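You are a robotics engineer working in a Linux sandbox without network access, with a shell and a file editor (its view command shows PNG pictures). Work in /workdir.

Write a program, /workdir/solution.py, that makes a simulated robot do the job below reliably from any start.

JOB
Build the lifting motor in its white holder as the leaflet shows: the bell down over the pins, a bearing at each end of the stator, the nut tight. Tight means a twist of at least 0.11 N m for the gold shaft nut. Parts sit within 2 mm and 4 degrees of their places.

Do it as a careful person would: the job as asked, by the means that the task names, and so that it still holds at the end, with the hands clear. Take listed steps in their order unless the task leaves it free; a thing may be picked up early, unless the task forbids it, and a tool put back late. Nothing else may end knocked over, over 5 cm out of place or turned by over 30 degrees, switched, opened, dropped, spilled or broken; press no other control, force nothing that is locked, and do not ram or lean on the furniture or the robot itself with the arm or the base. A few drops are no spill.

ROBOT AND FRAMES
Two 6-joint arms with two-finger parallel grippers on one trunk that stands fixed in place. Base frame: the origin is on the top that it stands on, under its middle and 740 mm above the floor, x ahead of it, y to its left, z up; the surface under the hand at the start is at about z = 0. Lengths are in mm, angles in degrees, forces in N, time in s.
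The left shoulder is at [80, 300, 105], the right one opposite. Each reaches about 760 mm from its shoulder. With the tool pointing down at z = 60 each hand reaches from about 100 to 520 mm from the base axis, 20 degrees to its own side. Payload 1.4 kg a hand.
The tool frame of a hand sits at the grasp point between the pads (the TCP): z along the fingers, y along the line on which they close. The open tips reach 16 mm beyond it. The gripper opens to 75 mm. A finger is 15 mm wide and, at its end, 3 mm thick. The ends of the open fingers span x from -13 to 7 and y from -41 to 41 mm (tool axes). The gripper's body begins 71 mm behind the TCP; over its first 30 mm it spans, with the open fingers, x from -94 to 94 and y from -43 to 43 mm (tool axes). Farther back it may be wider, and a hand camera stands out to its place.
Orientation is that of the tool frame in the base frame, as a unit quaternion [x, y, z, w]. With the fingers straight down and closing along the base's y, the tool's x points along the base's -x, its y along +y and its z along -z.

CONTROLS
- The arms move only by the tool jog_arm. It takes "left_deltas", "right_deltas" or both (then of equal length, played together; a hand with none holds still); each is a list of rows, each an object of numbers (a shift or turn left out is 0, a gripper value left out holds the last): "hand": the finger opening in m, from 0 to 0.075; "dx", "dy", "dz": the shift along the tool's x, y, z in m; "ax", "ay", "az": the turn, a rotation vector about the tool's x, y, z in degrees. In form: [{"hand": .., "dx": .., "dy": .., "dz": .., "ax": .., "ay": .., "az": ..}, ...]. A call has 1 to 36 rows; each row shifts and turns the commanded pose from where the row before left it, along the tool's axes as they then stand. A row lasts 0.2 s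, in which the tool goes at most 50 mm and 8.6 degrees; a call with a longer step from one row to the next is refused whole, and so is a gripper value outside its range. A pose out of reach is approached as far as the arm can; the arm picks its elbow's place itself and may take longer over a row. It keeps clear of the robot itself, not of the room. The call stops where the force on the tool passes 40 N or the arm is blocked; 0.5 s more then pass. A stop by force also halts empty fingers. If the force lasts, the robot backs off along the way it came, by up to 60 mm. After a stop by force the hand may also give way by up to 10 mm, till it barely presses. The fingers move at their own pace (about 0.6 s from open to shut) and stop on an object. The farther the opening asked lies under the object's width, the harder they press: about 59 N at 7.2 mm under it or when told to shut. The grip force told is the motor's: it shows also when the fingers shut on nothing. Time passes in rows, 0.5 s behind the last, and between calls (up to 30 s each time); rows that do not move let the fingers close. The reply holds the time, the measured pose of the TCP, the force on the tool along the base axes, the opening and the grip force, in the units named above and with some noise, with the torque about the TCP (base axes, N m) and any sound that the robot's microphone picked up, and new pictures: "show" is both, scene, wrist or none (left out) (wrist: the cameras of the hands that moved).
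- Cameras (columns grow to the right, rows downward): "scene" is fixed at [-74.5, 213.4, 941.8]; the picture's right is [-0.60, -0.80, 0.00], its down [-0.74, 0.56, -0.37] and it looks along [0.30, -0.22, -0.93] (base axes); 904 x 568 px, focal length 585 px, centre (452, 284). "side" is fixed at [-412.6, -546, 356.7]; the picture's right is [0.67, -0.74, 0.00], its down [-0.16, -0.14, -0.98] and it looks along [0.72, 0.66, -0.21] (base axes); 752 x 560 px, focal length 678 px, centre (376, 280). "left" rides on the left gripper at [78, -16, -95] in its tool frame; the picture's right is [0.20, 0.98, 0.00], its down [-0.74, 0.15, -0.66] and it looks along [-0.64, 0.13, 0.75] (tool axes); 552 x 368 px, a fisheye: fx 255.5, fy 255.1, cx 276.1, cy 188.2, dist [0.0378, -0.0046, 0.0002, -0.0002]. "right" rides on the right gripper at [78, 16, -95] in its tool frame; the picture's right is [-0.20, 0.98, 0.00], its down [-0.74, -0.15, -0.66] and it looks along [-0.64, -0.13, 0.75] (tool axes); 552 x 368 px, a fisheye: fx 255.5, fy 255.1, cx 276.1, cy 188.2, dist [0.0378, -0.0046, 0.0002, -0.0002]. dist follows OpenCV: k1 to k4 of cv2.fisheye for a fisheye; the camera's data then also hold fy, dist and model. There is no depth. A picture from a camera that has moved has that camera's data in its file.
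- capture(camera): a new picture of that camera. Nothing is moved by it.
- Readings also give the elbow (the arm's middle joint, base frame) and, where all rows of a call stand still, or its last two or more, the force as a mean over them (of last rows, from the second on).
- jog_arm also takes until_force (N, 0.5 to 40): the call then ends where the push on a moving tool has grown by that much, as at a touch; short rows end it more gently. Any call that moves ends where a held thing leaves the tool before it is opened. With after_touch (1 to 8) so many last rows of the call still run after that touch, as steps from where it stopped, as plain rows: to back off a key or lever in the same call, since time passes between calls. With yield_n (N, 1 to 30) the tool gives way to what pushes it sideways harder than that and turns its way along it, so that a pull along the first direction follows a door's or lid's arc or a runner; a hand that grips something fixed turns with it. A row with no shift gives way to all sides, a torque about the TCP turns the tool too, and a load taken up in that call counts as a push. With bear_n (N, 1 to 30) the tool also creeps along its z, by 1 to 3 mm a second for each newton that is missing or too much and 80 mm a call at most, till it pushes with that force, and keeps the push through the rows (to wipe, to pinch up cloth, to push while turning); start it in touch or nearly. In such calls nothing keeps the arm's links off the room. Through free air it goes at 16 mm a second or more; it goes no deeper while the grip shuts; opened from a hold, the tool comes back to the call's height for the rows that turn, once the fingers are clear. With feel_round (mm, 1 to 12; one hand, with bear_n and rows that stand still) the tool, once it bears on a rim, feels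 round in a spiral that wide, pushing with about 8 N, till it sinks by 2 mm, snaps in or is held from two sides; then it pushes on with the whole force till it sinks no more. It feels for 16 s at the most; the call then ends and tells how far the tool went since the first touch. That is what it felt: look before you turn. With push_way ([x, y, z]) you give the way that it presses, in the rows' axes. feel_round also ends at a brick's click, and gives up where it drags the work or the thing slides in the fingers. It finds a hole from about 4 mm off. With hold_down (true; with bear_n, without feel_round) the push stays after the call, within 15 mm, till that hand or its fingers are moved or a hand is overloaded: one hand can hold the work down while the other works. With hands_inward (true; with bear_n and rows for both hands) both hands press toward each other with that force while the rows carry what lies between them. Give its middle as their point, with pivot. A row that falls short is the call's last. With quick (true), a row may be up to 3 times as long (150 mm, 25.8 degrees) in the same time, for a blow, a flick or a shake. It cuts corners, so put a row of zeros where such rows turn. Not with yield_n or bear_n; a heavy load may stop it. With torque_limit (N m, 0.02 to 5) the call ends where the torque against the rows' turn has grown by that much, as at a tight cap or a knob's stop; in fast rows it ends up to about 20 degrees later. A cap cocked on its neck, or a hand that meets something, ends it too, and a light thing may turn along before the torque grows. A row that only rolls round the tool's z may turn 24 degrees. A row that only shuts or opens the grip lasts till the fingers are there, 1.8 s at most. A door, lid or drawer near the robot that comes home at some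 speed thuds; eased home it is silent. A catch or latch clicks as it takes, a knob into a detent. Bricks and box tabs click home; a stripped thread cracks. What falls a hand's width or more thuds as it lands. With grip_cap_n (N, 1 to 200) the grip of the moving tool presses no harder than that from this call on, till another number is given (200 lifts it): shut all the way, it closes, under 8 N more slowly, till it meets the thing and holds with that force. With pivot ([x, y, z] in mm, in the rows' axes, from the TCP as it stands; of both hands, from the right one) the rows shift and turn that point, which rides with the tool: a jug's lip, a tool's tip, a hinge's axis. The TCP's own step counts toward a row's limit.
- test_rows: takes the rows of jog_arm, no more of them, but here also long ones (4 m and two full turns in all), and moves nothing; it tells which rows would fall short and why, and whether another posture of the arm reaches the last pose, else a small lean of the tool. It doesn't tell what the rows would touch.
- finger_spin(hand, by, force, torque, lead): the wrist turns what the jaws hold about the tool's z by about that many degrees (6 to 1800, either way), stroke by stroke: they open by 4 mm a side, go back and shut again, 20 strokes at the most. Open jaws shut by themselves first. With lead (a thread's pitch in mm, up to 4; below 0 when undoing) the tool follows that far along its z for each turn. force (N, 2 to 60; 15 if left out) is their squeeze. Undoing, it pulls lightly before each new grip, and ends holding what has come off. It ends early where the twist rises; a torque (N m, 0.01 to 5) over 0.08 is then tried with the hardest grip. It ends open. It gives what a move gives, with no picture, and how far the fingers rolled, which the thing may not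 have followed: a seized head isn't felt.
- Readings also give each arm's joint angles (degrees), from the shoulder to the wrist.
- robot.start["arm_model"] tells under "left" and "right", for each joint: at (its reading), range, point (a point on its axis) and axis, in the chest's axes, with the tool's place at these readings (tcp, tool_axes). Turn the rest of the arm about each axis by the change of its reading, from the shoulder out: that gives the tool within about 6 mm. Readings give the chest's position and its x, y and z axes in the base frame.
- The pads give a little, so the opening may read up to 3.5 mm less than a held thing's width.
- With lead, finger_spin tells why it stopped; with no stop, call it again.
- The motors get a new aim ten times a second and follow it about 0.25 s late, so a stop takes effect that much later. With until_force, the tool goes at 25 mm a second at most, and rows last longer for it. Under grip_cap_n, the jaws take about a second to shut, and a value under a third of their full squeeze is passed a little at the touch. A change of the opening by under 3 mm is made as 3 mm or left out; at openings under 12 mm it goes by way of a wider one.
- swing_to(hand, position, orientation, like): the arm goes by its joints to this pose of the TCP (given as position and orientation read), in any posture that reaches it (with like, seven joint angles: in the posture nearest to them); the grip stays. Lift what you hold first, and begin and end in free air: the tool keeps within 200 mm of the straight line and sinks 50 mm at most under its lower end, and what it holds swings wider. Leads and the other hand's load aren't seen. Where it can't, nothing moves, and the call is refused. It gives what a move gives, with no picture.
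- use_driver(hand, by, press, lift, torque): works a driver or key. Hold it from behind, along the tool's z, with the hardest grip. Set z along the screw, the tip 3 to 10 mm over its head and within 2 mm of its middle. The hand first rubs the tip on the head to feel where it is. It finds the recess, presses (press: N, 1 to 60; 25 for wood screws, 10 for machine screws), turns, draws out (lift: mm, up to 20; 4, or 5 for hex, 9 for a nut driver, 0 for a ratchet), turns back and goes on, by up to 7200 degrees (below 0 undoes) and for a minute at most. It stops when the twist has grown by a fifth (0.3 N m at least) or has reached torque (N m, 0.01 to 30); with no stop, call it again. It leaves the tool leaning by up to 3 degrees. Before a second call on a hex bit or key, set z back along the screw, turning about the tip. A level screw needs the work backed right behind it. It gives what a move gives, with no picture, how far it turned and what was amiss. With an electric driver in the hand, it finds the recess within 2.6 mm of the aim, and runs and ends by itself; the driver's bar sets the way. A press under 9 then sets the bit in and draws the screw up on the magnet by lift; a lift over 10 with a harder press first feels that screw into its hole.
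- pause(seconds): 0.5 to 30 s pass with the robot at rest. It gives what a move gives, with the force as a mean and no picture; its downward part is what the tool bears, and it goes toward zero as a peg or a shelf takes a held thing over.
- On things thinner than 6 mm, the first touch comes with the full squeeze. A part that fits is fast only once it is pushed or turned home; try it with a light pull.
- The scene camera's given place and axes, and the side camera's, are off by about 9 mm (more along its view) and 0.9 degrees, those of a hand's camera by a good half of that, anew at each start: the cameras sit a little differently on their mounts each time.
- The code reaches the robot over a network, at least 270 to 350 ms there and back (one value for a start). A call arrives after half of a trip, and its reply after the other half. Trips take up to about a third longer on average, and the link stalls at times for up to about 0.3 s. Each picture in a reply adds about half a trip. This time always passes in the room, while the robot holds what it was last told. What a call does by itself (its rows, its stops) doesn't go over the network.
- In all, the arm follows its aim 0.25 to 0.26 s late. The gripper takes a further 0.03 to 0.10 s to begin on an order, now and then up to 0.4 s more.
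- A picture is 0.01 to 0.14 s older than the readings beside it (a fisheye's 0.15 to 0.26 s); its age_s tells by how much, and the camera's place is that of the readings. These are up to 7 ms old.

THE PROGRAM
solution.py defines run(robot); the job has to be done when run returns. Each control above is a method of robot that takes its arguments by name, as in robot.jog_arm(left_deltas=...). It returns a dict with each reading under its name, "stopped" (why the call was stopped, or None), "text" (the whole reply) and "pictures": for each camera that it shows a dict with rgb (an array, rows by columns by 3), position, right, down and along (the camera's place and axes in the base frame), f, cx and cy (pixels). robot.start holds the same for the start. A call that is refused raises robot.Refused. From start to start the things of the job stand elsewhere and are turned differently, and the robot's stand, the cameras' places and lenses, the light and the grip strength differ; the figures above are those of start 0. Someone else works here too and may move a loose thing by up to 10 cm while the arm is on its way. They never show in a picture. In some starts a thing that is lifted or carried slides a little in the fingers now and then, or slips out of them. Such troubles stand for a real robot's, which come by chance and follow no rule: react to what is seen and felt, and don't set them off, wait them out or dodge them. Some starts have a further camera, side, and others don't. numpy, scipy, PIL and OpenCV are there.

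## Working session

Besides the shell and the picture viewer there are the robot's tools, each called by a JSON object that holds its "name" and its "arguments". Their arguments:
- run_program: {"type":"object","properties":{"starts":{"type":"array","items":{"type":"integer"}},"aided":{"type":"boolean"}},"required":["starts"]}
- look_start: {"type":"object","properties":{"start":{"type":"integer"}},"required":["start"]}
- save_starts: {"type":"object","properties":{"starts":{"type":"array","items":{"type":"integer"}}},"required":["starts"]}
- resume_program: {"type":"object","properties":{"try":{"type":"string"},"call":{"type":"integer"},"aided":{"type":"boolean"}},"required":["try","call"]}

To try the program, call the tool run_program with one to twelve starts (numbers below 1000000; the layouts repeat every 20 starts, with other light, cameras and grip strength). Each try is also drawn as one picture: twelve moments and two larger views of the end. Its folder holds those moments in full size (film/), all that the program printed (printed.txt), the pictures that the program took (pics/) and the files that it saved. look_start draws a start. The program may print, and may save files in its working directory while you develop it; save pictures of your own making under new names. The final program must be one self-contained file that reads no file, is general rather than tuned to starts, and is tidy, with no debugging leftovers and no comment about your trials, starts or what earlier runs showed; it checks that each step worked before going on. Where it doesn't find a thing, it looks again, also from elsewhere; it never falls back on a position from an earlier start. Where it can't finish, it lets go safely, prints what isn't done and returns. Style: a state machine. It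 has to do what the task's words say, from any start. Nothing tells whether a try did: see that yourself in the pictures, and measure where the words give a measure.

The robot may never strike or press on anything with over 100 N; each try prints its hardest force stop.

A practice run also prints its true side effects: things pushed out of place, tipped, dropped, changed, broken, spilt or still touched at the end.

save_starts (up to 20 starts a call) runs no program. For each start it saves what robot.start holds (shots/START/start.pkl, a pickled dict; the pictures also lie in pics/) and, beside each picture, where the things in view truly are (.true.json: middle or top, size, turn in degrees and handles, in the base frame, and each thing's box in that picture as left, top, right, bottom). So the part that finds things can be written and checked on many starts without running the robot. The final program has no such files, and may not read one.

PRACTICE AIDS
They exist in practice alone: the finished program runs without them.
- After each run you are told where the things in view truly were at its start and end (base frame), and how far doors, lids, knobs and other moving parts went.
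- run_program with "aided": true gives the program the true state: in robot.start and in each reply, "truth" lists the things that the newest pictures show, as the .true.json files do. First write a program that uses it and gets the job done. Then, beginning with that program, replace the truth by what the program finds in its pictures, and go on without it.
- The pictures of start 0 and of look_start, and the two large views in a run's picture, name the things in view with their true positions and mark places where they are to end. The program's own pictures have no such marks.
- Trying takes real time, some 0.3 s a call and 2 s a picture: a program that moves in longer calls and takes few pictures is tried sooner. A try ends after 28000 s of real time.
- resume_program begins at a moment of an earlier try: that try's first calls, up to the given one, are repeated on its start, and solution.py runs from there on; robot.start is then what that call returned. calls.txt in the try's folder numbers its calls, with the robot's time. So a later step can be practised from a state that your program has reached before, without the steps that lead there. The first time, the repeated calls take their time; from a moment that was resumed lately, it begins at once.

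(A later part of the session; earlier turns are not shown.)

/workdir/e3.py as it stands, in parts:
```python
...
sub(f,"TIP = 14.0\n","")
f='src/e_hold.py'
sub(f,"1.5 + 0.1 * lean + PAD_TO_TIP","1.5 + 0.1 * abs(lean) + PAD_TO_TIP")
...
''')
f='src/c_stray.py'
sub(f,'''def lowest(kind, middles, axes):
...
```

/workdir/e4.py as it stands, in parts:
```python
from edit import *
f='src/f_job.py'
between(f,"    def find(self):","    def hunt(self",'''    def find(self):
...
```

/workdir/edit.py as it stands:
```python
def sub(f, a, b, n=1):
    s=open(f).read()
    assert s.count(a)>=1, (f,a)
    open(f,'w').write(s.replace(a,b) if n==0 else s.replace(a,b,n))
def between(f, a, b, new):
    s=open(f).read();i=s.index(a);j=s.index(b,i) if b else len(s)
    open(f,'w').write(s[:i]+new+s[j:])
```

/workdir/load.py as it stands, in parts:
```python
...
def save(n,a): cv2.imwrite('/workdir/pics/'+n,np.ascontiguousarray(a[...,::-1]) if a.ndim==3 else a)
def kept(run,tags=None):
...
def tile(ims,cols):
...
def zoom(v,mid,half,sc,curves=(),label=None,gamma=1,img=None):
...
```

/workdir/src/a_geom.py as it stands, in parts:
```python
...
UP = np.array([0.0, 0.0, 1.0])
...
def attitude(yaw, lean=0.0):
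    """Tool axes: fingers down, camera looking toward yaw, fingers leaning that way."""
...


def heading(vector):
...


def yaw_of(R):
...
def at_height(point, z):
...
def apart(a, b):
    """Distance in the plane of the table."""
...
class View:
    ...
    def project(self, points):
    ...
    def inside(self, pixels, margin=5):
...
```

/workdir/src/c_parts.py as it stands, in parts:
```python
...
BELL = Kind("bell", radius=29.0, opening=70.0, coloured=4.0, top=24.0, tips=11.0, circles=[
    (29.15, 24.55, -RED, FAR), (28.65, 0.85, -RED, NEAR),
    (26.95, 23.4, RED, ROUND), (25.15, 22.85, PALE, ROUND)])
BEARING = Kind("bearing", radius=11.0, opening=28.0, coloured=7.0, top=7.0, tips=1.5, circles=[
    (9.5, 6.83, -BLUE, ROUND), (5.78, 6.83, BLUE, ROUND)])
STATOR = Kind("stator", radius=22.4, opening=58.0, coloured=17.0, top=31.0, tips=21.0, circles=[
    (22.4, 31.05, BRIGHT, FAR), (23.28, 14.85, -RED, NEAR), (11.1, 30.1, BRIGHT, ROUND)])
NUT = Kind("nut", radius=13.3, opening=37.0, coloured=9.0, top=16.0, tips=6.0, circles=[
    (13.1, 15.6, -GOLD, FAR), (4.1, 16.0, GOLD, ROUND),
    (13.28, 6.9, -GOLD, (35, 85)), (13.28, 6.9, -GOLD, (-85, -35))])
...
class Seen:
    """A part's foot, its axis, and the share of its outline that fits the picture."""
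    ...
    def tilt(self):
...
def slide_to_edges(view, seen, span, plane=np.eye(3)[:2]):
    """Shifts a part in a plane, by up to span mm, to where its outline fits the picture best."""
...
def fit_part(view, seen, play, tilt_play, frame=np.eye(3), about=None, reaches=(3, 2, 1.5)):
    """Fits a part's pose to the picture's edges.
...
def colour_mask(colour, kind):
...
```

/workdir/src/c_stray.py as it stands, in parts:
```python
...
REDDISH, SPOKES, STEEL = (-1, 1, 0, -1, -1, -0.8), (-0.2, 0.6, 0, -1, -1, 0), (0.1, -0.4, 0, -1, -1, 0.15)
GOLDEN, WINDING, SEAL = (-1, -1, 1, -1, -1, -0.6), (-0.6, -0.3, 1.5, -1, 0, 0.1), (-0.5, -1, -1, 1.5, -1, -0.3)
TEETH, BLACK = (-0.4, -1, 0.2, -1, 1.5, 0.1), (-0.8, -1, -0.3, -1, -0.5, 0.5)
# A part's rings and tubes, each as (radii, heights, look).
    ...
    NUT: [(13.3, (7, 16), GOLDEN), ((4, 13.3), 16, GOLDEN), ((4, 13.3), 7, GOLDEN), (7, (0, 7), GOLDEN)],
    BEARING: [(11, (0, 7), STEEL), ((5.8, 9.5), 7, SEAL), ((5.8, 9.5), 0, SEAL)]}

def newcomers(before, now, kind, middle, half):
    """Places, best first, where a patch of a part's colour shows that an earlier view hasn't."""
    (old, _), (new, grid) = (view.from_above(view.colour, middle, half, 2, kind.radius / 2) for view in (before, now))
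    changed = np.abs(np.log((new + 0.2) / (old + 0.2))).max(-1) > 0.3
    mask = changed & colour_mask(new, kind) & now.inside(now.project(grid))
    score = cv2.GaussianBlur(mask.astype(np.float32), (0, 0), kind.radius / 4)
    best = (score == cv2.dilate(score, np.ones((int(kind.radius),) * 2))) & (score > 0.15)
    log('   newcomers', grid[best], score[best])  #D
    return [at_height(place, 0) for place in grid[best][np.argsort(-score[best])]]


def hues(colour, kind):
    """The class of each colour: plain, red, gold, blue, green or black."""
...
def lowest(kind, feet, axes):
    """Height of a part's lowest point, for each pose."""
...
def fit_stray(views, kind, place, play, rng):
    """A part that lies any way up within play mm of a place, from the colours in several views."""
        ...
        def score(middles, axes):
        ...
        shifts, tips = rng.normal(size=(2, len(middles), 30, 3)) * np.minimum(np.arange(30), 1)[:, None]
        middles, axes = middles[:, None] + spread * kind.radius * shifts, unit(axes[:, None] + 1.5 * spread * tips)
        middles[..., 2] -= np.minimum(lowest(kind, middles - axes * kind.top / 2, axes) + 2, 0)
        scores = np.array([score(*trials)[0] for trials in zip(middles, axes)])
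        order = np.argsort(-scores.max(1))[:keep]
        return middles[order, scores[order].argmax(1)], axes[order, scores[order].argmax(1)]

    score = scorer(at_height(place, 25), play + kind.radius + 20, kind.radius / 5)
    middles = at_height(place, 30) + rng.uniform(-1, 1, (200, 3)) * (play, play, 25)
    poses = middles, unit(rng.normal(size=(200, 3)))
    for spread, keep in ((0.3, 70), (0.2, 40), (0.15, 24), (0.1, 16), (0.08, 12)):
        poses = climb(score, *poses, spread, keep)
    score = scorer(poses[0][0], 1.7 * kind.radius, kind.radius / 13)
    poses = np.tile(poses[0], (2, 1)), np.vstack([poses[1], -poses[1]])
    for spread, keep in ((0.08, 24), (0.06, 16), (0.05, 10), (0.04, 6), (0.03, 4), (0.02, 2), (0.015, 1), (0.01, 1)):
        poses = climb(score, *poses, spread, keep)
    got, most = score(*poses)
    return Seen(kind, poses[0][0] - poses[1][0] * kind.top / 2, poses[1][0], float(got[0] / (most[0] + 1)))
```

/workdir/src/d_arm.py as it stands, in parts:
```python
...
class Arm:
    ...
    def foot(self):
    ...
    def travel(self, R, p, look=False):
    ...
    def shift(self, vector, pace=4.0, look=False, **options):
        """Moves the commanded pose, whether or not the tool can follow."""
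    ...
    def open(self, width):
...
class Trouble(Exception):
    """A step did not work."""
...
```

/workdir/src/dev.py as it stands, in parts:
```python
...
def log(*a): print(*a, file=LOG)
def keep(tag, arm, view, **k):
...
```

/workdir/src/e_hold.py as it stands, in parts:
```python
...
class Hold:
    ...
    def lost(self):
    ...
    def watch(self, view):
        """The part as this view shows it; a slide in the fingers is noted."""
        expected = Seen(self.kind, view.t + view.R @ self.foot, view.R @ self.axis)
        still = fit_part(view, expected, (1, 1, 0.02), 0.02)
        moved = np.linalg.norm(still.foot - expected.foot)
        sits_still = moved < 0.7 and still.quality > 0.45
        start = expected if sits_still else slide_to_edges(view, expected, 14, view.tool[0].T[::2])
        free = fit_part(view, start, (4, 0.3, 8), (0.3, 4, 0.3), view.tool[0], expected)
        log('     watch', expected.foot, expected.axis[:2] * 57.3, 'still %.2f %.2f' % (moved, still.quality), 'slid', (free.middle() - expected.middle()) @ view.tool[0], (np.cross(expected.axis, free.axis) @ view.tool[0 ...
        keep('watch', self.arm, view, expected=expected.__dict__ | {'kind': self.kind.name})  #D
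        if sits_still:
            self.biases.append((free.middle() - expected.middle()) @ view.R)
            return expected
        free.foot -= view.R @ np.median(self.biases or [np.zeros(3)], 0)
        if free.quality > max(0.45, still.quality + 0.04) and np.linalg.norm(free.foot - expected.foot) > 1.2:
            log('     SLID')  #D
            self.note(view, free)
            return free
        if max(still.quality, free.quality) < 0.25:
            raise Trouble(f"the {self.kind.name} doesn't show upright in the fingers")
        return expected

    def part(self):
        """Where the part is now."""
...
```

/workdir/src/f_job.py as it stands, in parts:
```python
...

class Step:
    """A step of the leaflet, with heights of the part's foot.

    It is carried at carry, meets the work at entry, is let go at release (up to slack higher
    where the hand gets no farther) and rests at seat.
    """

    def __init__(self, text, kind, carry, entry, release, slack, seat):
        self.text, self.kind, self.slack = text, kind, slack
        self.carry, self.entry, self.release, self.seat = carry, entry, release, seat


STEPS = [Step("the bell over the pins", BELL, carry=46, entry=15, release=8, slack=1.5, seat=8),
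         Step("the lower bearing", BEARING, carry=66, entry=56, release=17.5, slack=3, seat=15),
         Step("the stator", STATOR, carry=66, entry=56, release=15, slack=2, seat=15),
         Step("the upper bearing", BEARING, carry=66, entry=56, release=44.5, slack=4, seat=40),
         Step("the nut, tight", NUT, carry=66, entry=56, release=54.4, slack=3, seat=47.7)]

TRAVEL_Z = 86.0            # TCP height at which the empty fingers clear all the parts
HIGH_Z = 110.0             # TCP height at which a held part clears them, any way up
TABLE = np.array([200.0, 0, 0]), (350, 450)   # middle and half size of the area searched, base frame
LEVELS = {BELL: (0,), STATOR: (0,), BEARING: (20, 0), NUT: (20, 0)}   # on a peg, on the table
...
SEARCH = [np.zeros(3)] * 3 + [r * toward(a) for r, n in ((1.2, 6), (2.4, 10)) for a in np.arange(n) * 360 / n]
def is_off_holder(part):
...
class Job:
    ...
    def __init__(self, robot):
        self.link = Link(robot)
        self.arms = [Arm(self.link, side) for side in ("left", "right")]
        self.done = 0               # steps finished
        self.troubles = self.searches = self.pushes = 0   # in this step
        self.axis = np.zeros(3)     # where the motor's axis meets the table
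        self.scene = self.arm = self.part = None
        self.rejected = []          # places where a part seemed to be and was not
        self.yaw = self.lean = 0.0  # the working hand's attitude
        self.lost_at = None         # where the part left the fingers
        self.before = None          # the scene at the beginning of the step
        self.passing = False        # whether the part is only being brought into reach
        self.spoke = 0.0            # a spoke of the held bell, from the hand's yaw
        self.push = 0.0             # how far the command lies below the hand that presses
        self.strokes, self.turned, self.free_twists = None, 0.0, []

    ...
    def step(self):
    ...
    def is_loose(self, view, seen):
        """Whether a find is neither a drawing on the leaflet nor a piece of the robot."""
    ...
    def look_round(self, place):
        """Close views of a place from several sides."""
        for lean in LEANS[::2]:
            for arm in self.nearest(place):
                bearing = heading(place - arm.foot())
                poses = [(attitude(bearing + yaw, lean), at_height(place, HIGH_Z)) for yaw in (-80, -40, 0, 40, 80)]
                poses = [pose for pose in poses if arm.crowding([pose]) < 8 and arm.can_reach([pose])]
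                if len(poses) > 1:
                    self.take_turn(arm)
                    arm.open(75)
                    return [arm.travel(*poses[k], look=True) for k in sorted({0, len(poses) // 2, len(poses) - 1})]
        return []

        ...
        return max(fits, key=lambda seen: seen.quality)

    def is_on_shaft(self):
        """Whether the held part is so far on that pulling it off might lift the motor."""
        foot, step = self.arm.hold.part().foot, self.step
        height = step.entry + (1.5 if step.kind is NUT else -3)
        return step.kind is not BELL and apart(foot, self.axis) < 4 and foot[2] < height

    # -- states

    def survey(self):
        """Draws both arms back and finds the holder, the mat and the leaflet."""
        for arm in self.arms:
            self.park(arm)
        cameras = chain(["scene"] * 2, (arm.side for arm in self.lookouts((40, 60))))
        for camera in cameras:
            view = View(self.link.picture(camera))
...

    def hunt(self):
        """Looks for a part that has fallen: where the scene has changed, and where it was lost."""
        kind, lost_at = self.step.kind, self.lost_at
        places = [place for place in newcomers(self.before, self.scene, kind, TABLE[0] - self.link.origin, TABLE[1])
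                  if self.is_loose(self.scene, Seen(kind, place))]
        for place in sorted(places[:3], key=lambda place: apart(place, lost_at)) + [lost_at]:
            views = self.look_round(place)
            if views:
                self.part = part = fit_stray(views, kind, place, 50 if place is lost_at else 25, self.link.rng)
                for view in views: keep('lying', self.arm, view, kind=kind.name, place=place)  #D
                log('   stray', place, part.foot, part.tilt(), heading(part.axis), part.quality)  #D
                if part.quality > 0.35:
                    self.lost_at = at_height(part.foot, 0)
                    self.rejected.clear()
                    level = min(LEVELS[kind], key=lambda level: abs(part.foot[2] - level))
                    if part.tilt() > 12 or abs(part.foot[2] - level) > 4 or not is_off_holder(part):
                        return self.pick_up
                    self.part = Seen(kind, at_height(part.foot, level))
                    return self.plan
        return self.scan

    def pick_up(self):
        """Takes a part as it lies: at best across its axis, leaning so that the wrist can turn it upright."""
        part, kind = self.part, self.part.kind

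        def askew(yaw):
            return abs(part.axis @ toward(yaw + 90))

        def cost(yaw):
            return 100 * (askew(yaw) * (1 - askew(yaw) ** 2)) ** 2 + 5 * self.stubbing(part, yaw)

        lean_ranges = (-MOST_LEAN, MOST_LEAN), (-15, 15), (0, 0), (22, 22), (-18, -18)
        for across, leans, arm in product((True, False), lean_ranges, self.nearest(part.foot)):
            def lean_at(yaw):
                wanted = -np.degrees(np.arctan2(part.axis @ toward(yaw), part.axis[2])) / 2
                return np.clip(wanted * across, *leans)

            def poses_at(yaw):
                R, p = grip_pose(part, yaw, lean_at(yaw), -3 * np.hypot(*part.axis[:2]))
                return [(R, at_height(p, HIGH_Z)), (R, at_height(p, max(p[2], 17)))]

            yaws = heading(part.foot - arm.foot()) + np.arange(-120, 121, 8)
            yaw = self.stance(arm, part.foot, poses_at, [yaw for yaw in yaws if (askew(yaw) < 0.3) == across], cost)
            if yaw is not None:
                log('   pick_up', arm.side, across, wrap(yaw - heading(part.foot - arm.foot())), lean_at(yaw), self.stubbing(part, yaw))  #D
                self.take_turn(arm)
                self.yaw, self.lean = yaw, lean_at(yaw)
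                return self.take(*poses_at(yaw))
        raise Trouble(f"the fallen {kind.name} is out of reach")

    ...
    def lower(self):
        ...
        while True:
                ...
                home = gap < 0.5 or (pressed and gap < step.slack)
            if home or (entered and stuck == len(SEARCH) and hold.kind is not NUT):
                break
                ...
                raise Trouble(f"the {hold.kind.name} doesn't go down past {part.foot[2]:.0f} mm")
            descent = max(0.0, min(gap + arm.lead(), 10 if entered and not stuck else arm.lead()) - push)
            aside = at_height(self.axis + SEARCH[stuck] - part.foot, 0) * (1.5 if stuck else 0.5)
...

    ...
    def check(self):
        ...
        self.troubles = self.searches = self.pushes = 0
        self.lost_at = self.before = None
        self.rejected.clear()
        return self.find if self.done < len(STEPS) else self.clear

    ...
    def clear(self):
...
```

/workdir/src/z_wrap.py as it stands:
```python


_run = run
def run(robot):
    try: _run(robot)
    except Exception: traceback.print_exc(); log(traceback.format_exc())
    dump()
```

View /workdir/pics/m.png

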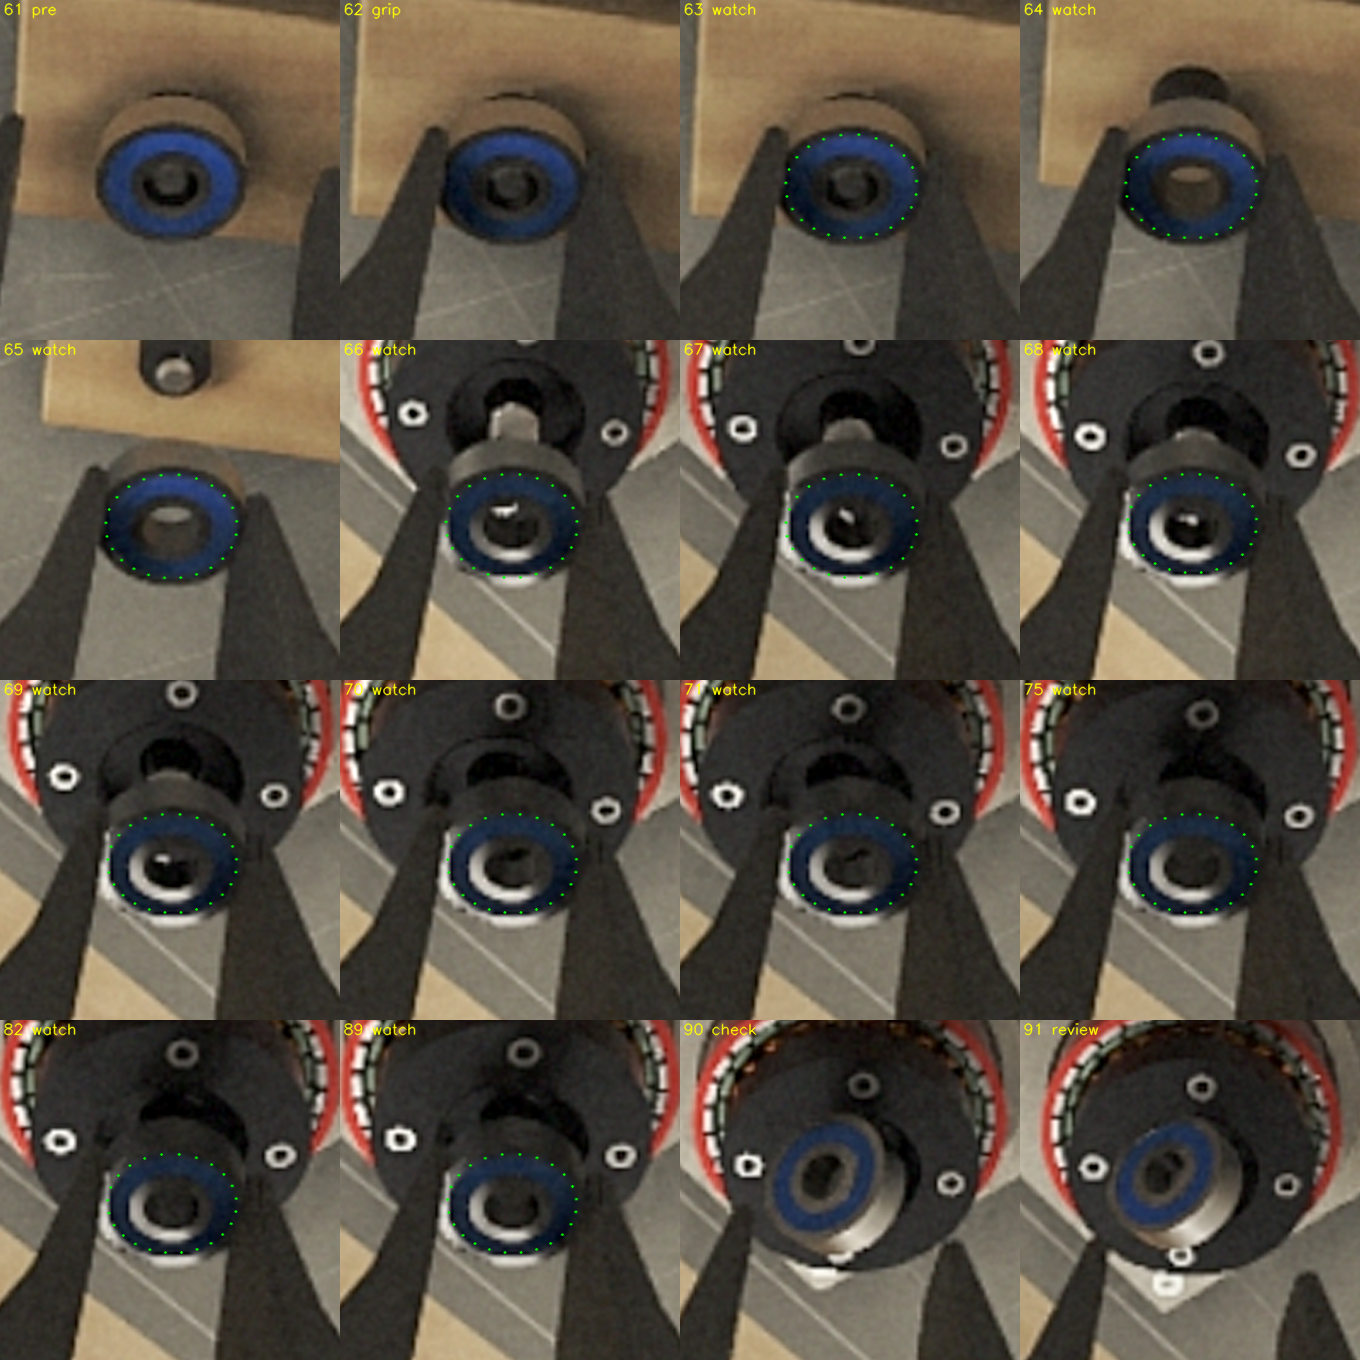

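```bash
cd /workdir && cat > st.py <<'E'
import glob,re,sys,numpy as np
num=lambda s:[float(x) for x in re.findall(r'-?\d+\.?\d*(?:e-?\d+)?',s)]
names=['bell','b1','stator','b2','nut']
ins={n:[] for n in names}
for d in sorted(sum((glob.glob('runs/'+p) for p in sys.argv[1:]),[])):
    L=[l for l in open(d+'/log.txt') if ' lock ' not in l and 'settle' not in l];step=0;state='';cur=None
    for i,l in enumerate(L):
        m=re.match(r'\s*[\d.]+ (\w+) \d+$',l)
        if m:
            prev,state=state,m.group(1)
            if state=='find' and prev=='check': step+=1
            if state=='lower': cur=dict(run=d[5:],w=[],st=[],start=last);ins[names[min(step,4)]].append(cur)
        if 'watch' in l:
            last=num(l)
            if state=='lower': cur['w'].append(last)
        if l.startswith('   lower'): cur['st'].append(num(l)[-1])
        if 'SLID' in l: print('SLID',d[5:],names[min(step,4)],state,L[i-1][L[i-1].index('still'):].strip()[:70])
for n in names:
    A=[c for c in ins[n] if c['w']]
    dr=np.array([np.hypot(c['w'][0][0]-c['start'][0],c['w'][0][1]-c['start'][1]) for c in A]);ms=np.array([max(c['st']) for c in A])
    print(n,len(A),'drift',np.percentile(dr,[50,90,100]).round(1),'max stuck',np.bincount(ms.astype(int)))
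    for c in A:
        if max(c['st'])>=4:
            k=int(np.argmax(c['st']));print('    ',c['run'],max(c['st']),'first',c['w'][0][:3],'at',c['w'][k][:5])
E
python3 st.py '01[6-8]*' '024*' '027*'
```

```text
SLID 016_start3 b2 lift still 0.02 0.77 slid [ 0.18  0.1  -0.57] -3.3 1.00 [-0.44 -4.4  -1.96]
SLID 016_start6 bell lift still 0.13 0.61 slid [ 0.74 -0.04 -1.48] 1.2 0.79 [ 0.24  0.2  -2.74] 
SLID 016_start6 b2 lift still 0.21 0.56 slid [ 0.03 -0.11 -0.4 ] -2.1 0.79 [-0.84  0.94 -1.65]
SLID 016_start6 nut lower still 0.11 0.70 slid [-1.35  0.04  1.32] 0.5 0.91 [-0.13  0.48  0.79] 
SLID 017_start4 bell align still 1.39 0.64 slid [1.22 0.04 0.58] -0.6 0.70 [-1.5 -1.1 -1.4] 56.7
SLID 017_start4 b1 lower still 0.78 0.41 slid [ 0.98 -0.33 -1.53] -5.3 0.52 [ 1.22 -2.34  1.01]
SLID 017_start4 b1 lower still 1.07 0.34 slid [ 0.99 -0.26 -2.51] 0.8 0.41 [ 1.14 -1.32  1.07] 
SLID 017_start7 nut set_down still 2.30 0.57 slid [-1.17 -0.1  -1.67] 0.7 0.62 [-5.15 -7.18 -5.13] 
SLID 017_start9 nut lower still 0.71 0.62 slid [-0.06 -0.06  1.07] -1.1 0.68 [-1.48  0.52  2.01]
SLID 018_start13 b1 lower still 0.37 0.43 slid [ 1.18 -0.24 -2.29] -5.7 0.61 [ 1.61 -2.89  1.28]
SLID 018_start15 bell carry still 1.75 0.17 slid [0.75 0.09 7.31] -1.6 0.70 [-3.03  3.67 -2.27] 55
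SLID 018_start29 bell lift still 0.55 0.16 slid [-0.14  0.01  5.74] -0.3 0.76 [ 0.   -0.79 -2.49]
SLID 024_start25 bell lift still 0.84 0.17 slid [-0.96 -0.03 10.1 ] -0.1 0.84 [-0.84  2.03 -1.97]
SLID 024_start25 bell lower still 2.67 0.68 slid [-3.42  0.24  1.27] -1.8 0.76 [ 0.35 -2.49 -0.19]
SLID 024_start27 b2 lower still 1.00 0.52 slid [-0.   -0.11 -0.93] -3.7 0.61 [ 2.19 -4.27  4.28]
SLID 024_start28 bell carry still 0.36 0.17 slid [ 0.19 -0.03  6.17] -2.5 0.77 [ 2.96  3.04 -0.07]
SLID 024_start30 stator carry still 0.87 0.82 slid [ 0.01 -0.01  1.22] 0.1 0.90 [-2.11 -2.99 -2.27] 
SLID 024_start31 bell lift still 2.15 0.64 slid [2.28 0.02 0.39] -1.1 0.71 [-1.35 -2.08 -2.57] 56
SLID 027_start44 b1 lower still 0.31 0.41 slid [-0.16  0.    0.88] 5.1 0.59 [ 0.53 -0.61  1.  ] 
SLID 027_start44 b2 align still 0.09 0.44 slid [-0.76  0.23  1.57] 2.4 0.70 [ 3.2 -7.3  2.2] 20.
bell 47 drift [0.9 2.1 2.7] max stuck [27 13  1  2  3  0  0  1]
     017_start11 4.0 first [-0.43, 0.17, 15.69] at [0.13, -0.55, 12.05, -0.08, -0.15]
     017_start9 4.0 first [-1.43, -0.76, 15.31] at [0.35, -0.41, 10.34, -0.17, -0.1]
     024_start25 4.0 first [0.72, -1.71, 16.09] at [0.48, -0.99, 14.43, -0.47, 1.32]
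     024_start28 7.0 first [-1.6, -0.47, 16.12] at [-0.49, 0.16, 11.12, -0.12, -0.22]
b1 45 drift [0.5 1.1 1.6] max stuck [37  5  1  0  1  0  0  0  0  0  0  1]
     024_start25 4.0 first [-0.8, 1.63, 55.54] at [0.57, 0.48, 53.0, -0.19, 0.18]
     024_start29 11.0 first [1.1, -0.16, 59.55] at [1.14, -0.51, 54.3, -0.53, -0.83]
stator 45 drift [0.8 1.4 2.2] max stuck [34  7  0  0  3  0  1]
     017_start7 4.0 first [0.84, 0.76, 58.2] at [0.97, -0.96, 54.41, -0.01, -0.26]
     024_start20 4.0 first [-1.4, -0.37, 54.92] at [0.23, 0.09, 51.86, 0.04, -0.16]
     024_start25 4.0 first [-0.42, -0.1, 57.61] at [-0.17, 0.23, 54.89, 0.04, -0.06]
     024_start32 6.0 first [0.46, 0.11, 56.97] at [1.31, 1.16, 50.76, -0.07, -0.3]
b2 45 drift [0.7 1.4 2.4] max stuck [29  3  6  0  3  0  1  0  0  1  0  1  0  0  0  0  0  0  0  1]
     016_start3 9.0 first [-0.54, -0.82, 55.34] at [-0.48, 0.51, 54.82, -0.34, 0.33]
     016_start6 4.0 first [-0.48, 0.32, 55.61] at [1.06, -0.56, 54.5, -0.33, 0.65]
     018_start14 4.0 first [0.34, -0.64, 55.35] at [0.8, -0.51, 53.09, -0.65, 1.11]
     018_start18 4.0 first [0.49, -1.89, 58.2] at [1.37, -1.23, 54.57, 0.22, 0.26]
     024_start23 11.0 first [-0.77, -0.29, 56.61] at [0.47, -0.29, 53.04, 0.34, -0.35]
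     027_start33 6.0 first [0.45, -0.3, 57.49] at [-0.55, -0.02, 54.95, -0.08, 0.04]
     027_start44 19.0 first [1.48, -1.72, 54.84] at [-0.16, -0.29, 52.34, 0.19, 2.32]
nut 45 drift [0.6 1.  1.4] max stuck [ 9 27  5  1  0  1  0  0  0  0  0  0  0  0  0  0  0  0  0  2]
     017_start11 5.0 first [0.34, 0.1, 57.05] at [0.09, -0.03, 55.15, 0.01, 0.13]
     017_start4 19.0 first [-0.01, 0.23, 55.81] at [-0.98, -1.28, 56.44, -1.5, -1.91]
     017_start7 19.0 first [0.54, 0.31, 56.24] at [-0.34, -0.42, 55.93, -0.35, -0.9]
```

```bash
cd /workdir && python3 - <<'E'
from edit import *
between('src/e_hold.py','        sits_still = moved','        log(','''        sits_still = moved < 0.7 and still.quality > 0.35
        frame = attitude(yaw_of(view.tool[0]))
        loose = self.kind is not BEARING    # a bearing's size tells too little: it is taken to slide straight down
        start = expected if sits_still else slide_to_edges(view, expected, 14, frame.T[::2] * [[loose], [1]])
        free = fit_part(view, start, (4 if loose else 0.2, 0.3, 8), (0.3, 4 if loose else 0.3, 0.3), frame, expected)
''')
between('src/f_job.py','class Step:','TRAVEL_Z','''class Step:
    """A step of the leaflet, with heights of the part's foot.

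    It is carried at carry, meets the work at entry, is on the shaft for good under caught, is let
    go at release (up to slack higher where the hand gets no farther) and rests at seat.
    """

    def __init__(self, text, kind, carry, entry, caught, release, slack, seat):
        self.text, self.kind, self.carry, self.entry, self.caught = text, kind, carry, entry, caught
        self.release, self.slack, self.seat = release, slack, seat


STEPS = [Step("the bell over the pins", BELL, carry=46, entry=15, caught=0, release=8, slack=1.5, seat=8),
         Step("the lower bearing", BEARING, carry=66, entry=56, caught=48, release=17.5, slack=3, seat=15),
         Step("the stator", STATOR, carry=66, entry=56, caught=44, release=15, slack=2, seat=15),
         Step("the upper bearing", BEARING, carry=66, entry=56, caught=48, release=44.5, slack=4, seat=40),
         Step("the nut, tight", NUT, carry=66, entry=56, caught=57.5, release=54.4, slack=3, seat=47.7)]

''')
between('src/f_job.py','''        foot, step = self.arm.hold.part().foot, self.step
''','    # -- states','''        foot = self.arm.hold.part().foot
        return apart(foot, self.axis) < 4 and foot[2] < self.step.caught

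''')
between('src/f_job.py','''            if home or (entered and stuck''','            descent = max','''            if home or (stuck == len(SEARCH) and self.is_on_shaft()):
                break
            if stuck == len(SEARCH):
                arm.shift((push + max(step.entry + 3 - part.foot[2], 0)) * UP, 2)
                self.retries += 1
                if self.retries % 3:
                    return self.align
                raise Trouble(f"the {hold.kind.name} doesn't go down past {part.foot[2]:.0f} mm")
''')
sub('src/f_job.py','self.pushes','self.retries',0)
E
grep -n retries src/f_job.py; cat > ly4.py <<'E'
from load import *
K=kept('027_start44',['lying'])[:3];V=[k['view'] for k in K]
ims=[]
for v in V:
    m=v.project([0,-5,52.]);ims.append(zoom(v,m,45,3.5))
pal=np.array([[128,128,128],[255,0,0],[255,200,0],[0,0,255],[0,255,0],[0,0,0]],np.uint8)
for v in V:
    m=v.project([0,-5,52.]);ims.append(zoom(v,m,45,3.5,img=pal[hues(cv2.GaussianBlur(v.colour,(0,0),.7),BEARING)]))
save('m.png',tile(ims,3))
for s in range(5):
    p=fit_stray(V,BEARING,np.array([-.4,2.5,0]),50,np.random.default_rng(s));print(p.foot+p.axis*3.5,p.tilt(),heading(p.axis),p.quality)
E
OMP_NUM_THREADS=1 python3 ly4.py
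```

```text
51:        self.troubles = self.searches = self.retries = 0   # in this step
479:                self.retries += 1
480:                if self.retries % 3:
518:            self.part, self.retries = part, self.retries + 1
519:            if step.kind is NUT or self.retries > 8:
521:            return self.pick_up if step.kind is BELL and self.retries % 2 == 0 else self.press_home
527:        self.troubles = self.searches = self.retries = 0
[-0.46  8.98 58.21] 129.1822884300346 -86.82068719345563 0.5326843733883445
[-0.28  8.89 57.79] 52.95285177889948 103.34030582720361 0.45852086120909863
[ 1.06  7.24 54.14] 54.61575479688384 97.41287635138934 0.4869820065430752
[10.18 -0.98 29.49] 132.31053815809008 -82.84532417898869 0.4188212713108276
[-1.03 10.3  59.82] 50.810640487982866 95.60935537185603 0.46500907948037434
```

View /workdir/pics/m.png

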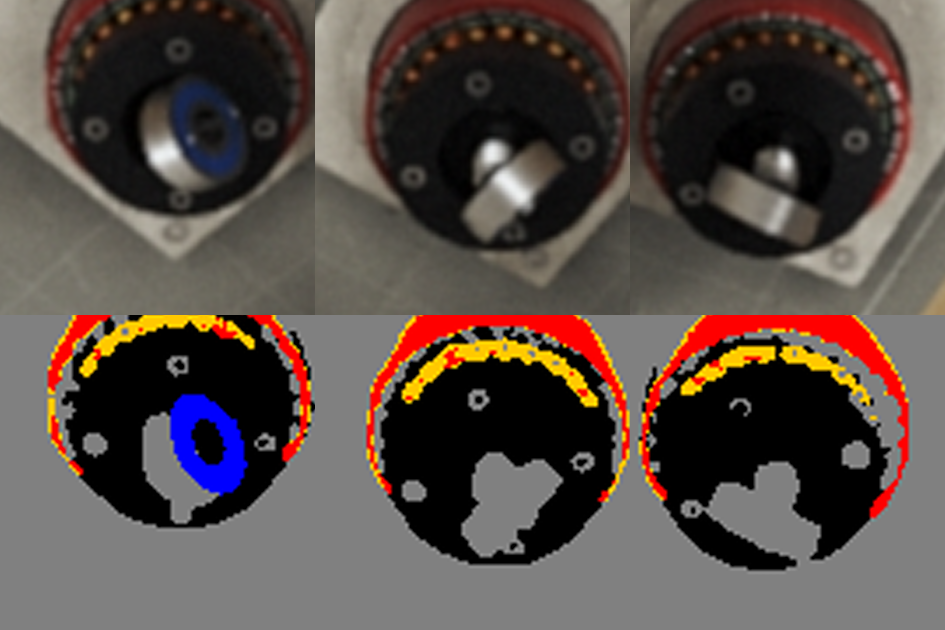

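```bash
cd /workdir && python3 - <<'E'
from edit import *
sub('src/c_stray.py','''TEETH, BLACK = (-0.4, -1, 0.2, -1, 1.5, 0.1), (-0.8, -1, -0.3, -1, -0.5, 0.5)''',
'''TEETH, BLACK, RACE = (-0.4, -1, 0.2, -1, 1.5, 0.1), (-0.8, -1, -0.3, -1, -0.5, 0.5), (0.3, -0.4, 0, -1, -1, -0.1)''')
sub('src/c_stray.py','BEARING: [(11, (0, 7), STEEL)','BEARING: [(11, (0, 7), RACE)')
sub('src/c_stray.py','''    mask = changed & colour_mask(new, kind) & now.inside(now.project(grid))
''','''    coloured = colour_mask(new, kind)
    alone = cv2.GaussianBlur(coloured.astype(np.float32), (0, 0), kind.radius * 0.75) < 0.55
    mask = changed & coloured & alone & now.inside(now.project(grid))
''')
sub('src/c_stray.py','rng.uniform(-1, 1, (200, 3)) * (play, play, 25)','rng.uniform(-1, 1, (200, 3)) * (play, play, 28)')
sub('src/f_job.py','''                    return [arm.travel(*poses[k], look=True) for k in sorted({0, len(poses) // 2, len(poses) - 1})]''',
'''                    return [arm.travel(*pose, look=True) for pose in poses]''')
between('src/f_job.py','    def hunt(self):','    def pick_up(self):','''    def hunt(self):
        """Looks for a part that has fallen: where the scene has changed, and where it was lost."""
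        kind, lost_at = self.step.kind, self.lost_at
        places = [place for place in newcomers(self.before, self.scene, kind, TABLE[0] - self.link.origin, TABLE[1])
                  if self.is_loose(self.scene, Seen(kind, place))]

        def rank(place):
            visits = sum(apart(place, other) < 30 for other in self.hunted)
            return visits // 2, place is lost_at, apart(place, lost_at)

        for place in sorted(places[:3] + [lost_at], key=rank):
            self.hunted.append(place)
            views = self.look_round(place)
            if not views:
                continue
            self.part = part = fit_stray(views, kind, place, 50 if place is lost_at else 25, self.link.rng)
            for view in views: keep('lying', self.arm, view, kind=kind.name, place=place)  #D
            log('   stray', place, part.foot, part.tilt(), heading(part.axis), part.quality)  #D
            rests = lowest(kind, part.foot, part.axis) < 25 or not is_off_holder(part)
            if part.quality > 0.35 and rests:
                self.rejected.clear()
                level = min(LEVELS[kind], key=lambda level: abs(part.foot[2] - level))
                if part.tilt() > 12 or abs(part.foot[2] - level) > 4 or not is_off_holder(part):
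                    return self.pick_up
                self.part = Seen(kind, at_height(part.foot, level))
                return self.plan
        return self.scan

''')
sub('src/f_job.py','''        self.rejected = []          # places where a part seemed to be and was not
''','''        self.rejected = []          # places where a part seemed to be and was not
        self.hunted = []            # places where a fallen part was looked for
''')
sub('src/f_job.py','''        self.lost_at = self.before = None
        self.rejected.clear()
''','''        self.lost_at = self.before = None
        self.rejected, self.hunted = [], []
''')
sub('src/c_stray.py','''    got, most = score(*poses)
    return Seen(kind, poses[0][0] - poses[1][0] * kind.top / 2, poses[1][0], float(got[0] / (most[0] + 1)))''',
'''    (got,), (most,), (middle,), (axis,) = *score(*poses), *poses
    if kind is BEARING and axis[2] < 0:     # it is the same either way up
        axis = -axis
    return Seen(kind, middle - axis * kind.top / 2, axis, float(got / (most + 1)))''')
E
OMP_NUM_THREADS=1 python3 ly4.py; cat exp_small.py
```

```text
[ 1.17  5.31 54.7 ] 61.78138575241751 88.39663214884857 0.6594542225092845
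[ 1.    5.63 54.9 ] 60.83242838641883 89.3194970198966 0.6464905660377359
[-31.73 -42.52  64.7 ] 87.60611505171622 -138.48273978445783 0.403437815975733
[-50.01  38.15  62.93] 83.84208149339648 28.524205903034773 0.44268953068592054
[-0.09  5.96 54.8 ] 62.68051467469205 89.26132780143864 0.6645237692437828


# experiment: carry the small parts to and fro
_plan = Job.plan
N = [0]
def plan(self):
    self.astray_was, self.astray = self.astray, True
    state = _plan(self)
    self.astray = self.astray_was
    return state
Job.plan = plan
_sd = Job.set_down
def set_down(self):
    s = _sd(self)
    N[0] += 1
    self.done = [4, 1][N[0] % 2]
    return s if N[0] < 8 else self.clear
Job.set_down = set_down
_cal = Job.calibrate
def calibrate(self):
    self.done = 4
    return _cal(self)
Job.calibrate = calibrate
```

```bash
cd /workdir && ls && wc -l src/* && cat build.sh
```

```text
__pycache__
ba.py
build.sh
chk.pkl
chk.py
dims.py
drops.py
e1.py
e2.py
e3.py
e4.py
edit.py
exp.py
exp_drop.py
exp_lay.py
exp_park.py
exp_small.py
exp_stack.py
fh.py
fh2.py
fh3.py
fing.py
holders.json
kin.py
lib0.py
load.py
ly.py
ly2.py
ly3.py
ly4.py
lying.pkl
mont.py
names.py
nutlog.py
o1.txt
o2.txt
pics
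qstat.py
reach0.py
runs
scenes.pkl
shots
show.py
solution.py
spots.py
src
st.py
start0
t1.py
t_lay.py
t_parts.py
t_reach.py
t_scene.py
tr.py
trk.pkl
trk0.py
vis0.py
wstat.py
wy.py
  151 src/a_geom.py
  127 src/b_mat.py
  276 src/c_parts.py
  109 src/c_stray.py
  321 src/d_arm.py
   18 src/dev.py
   68 src/e_hold.py
  704 src/f_job.py
    7 src/z_wrap.py
 1781 total
#!/bin/bash
# build.sh dev [extra] | final
cd /workdir
if [ "$1" = final ]; then cat src/[a-y]_*.py | grep -v '#D$' > solution.py; else cat src/[a-y]_*.py src/dev.py src/z_wrap.py $2 > solution.py; fi
python3 -m py_compile solution.py
```

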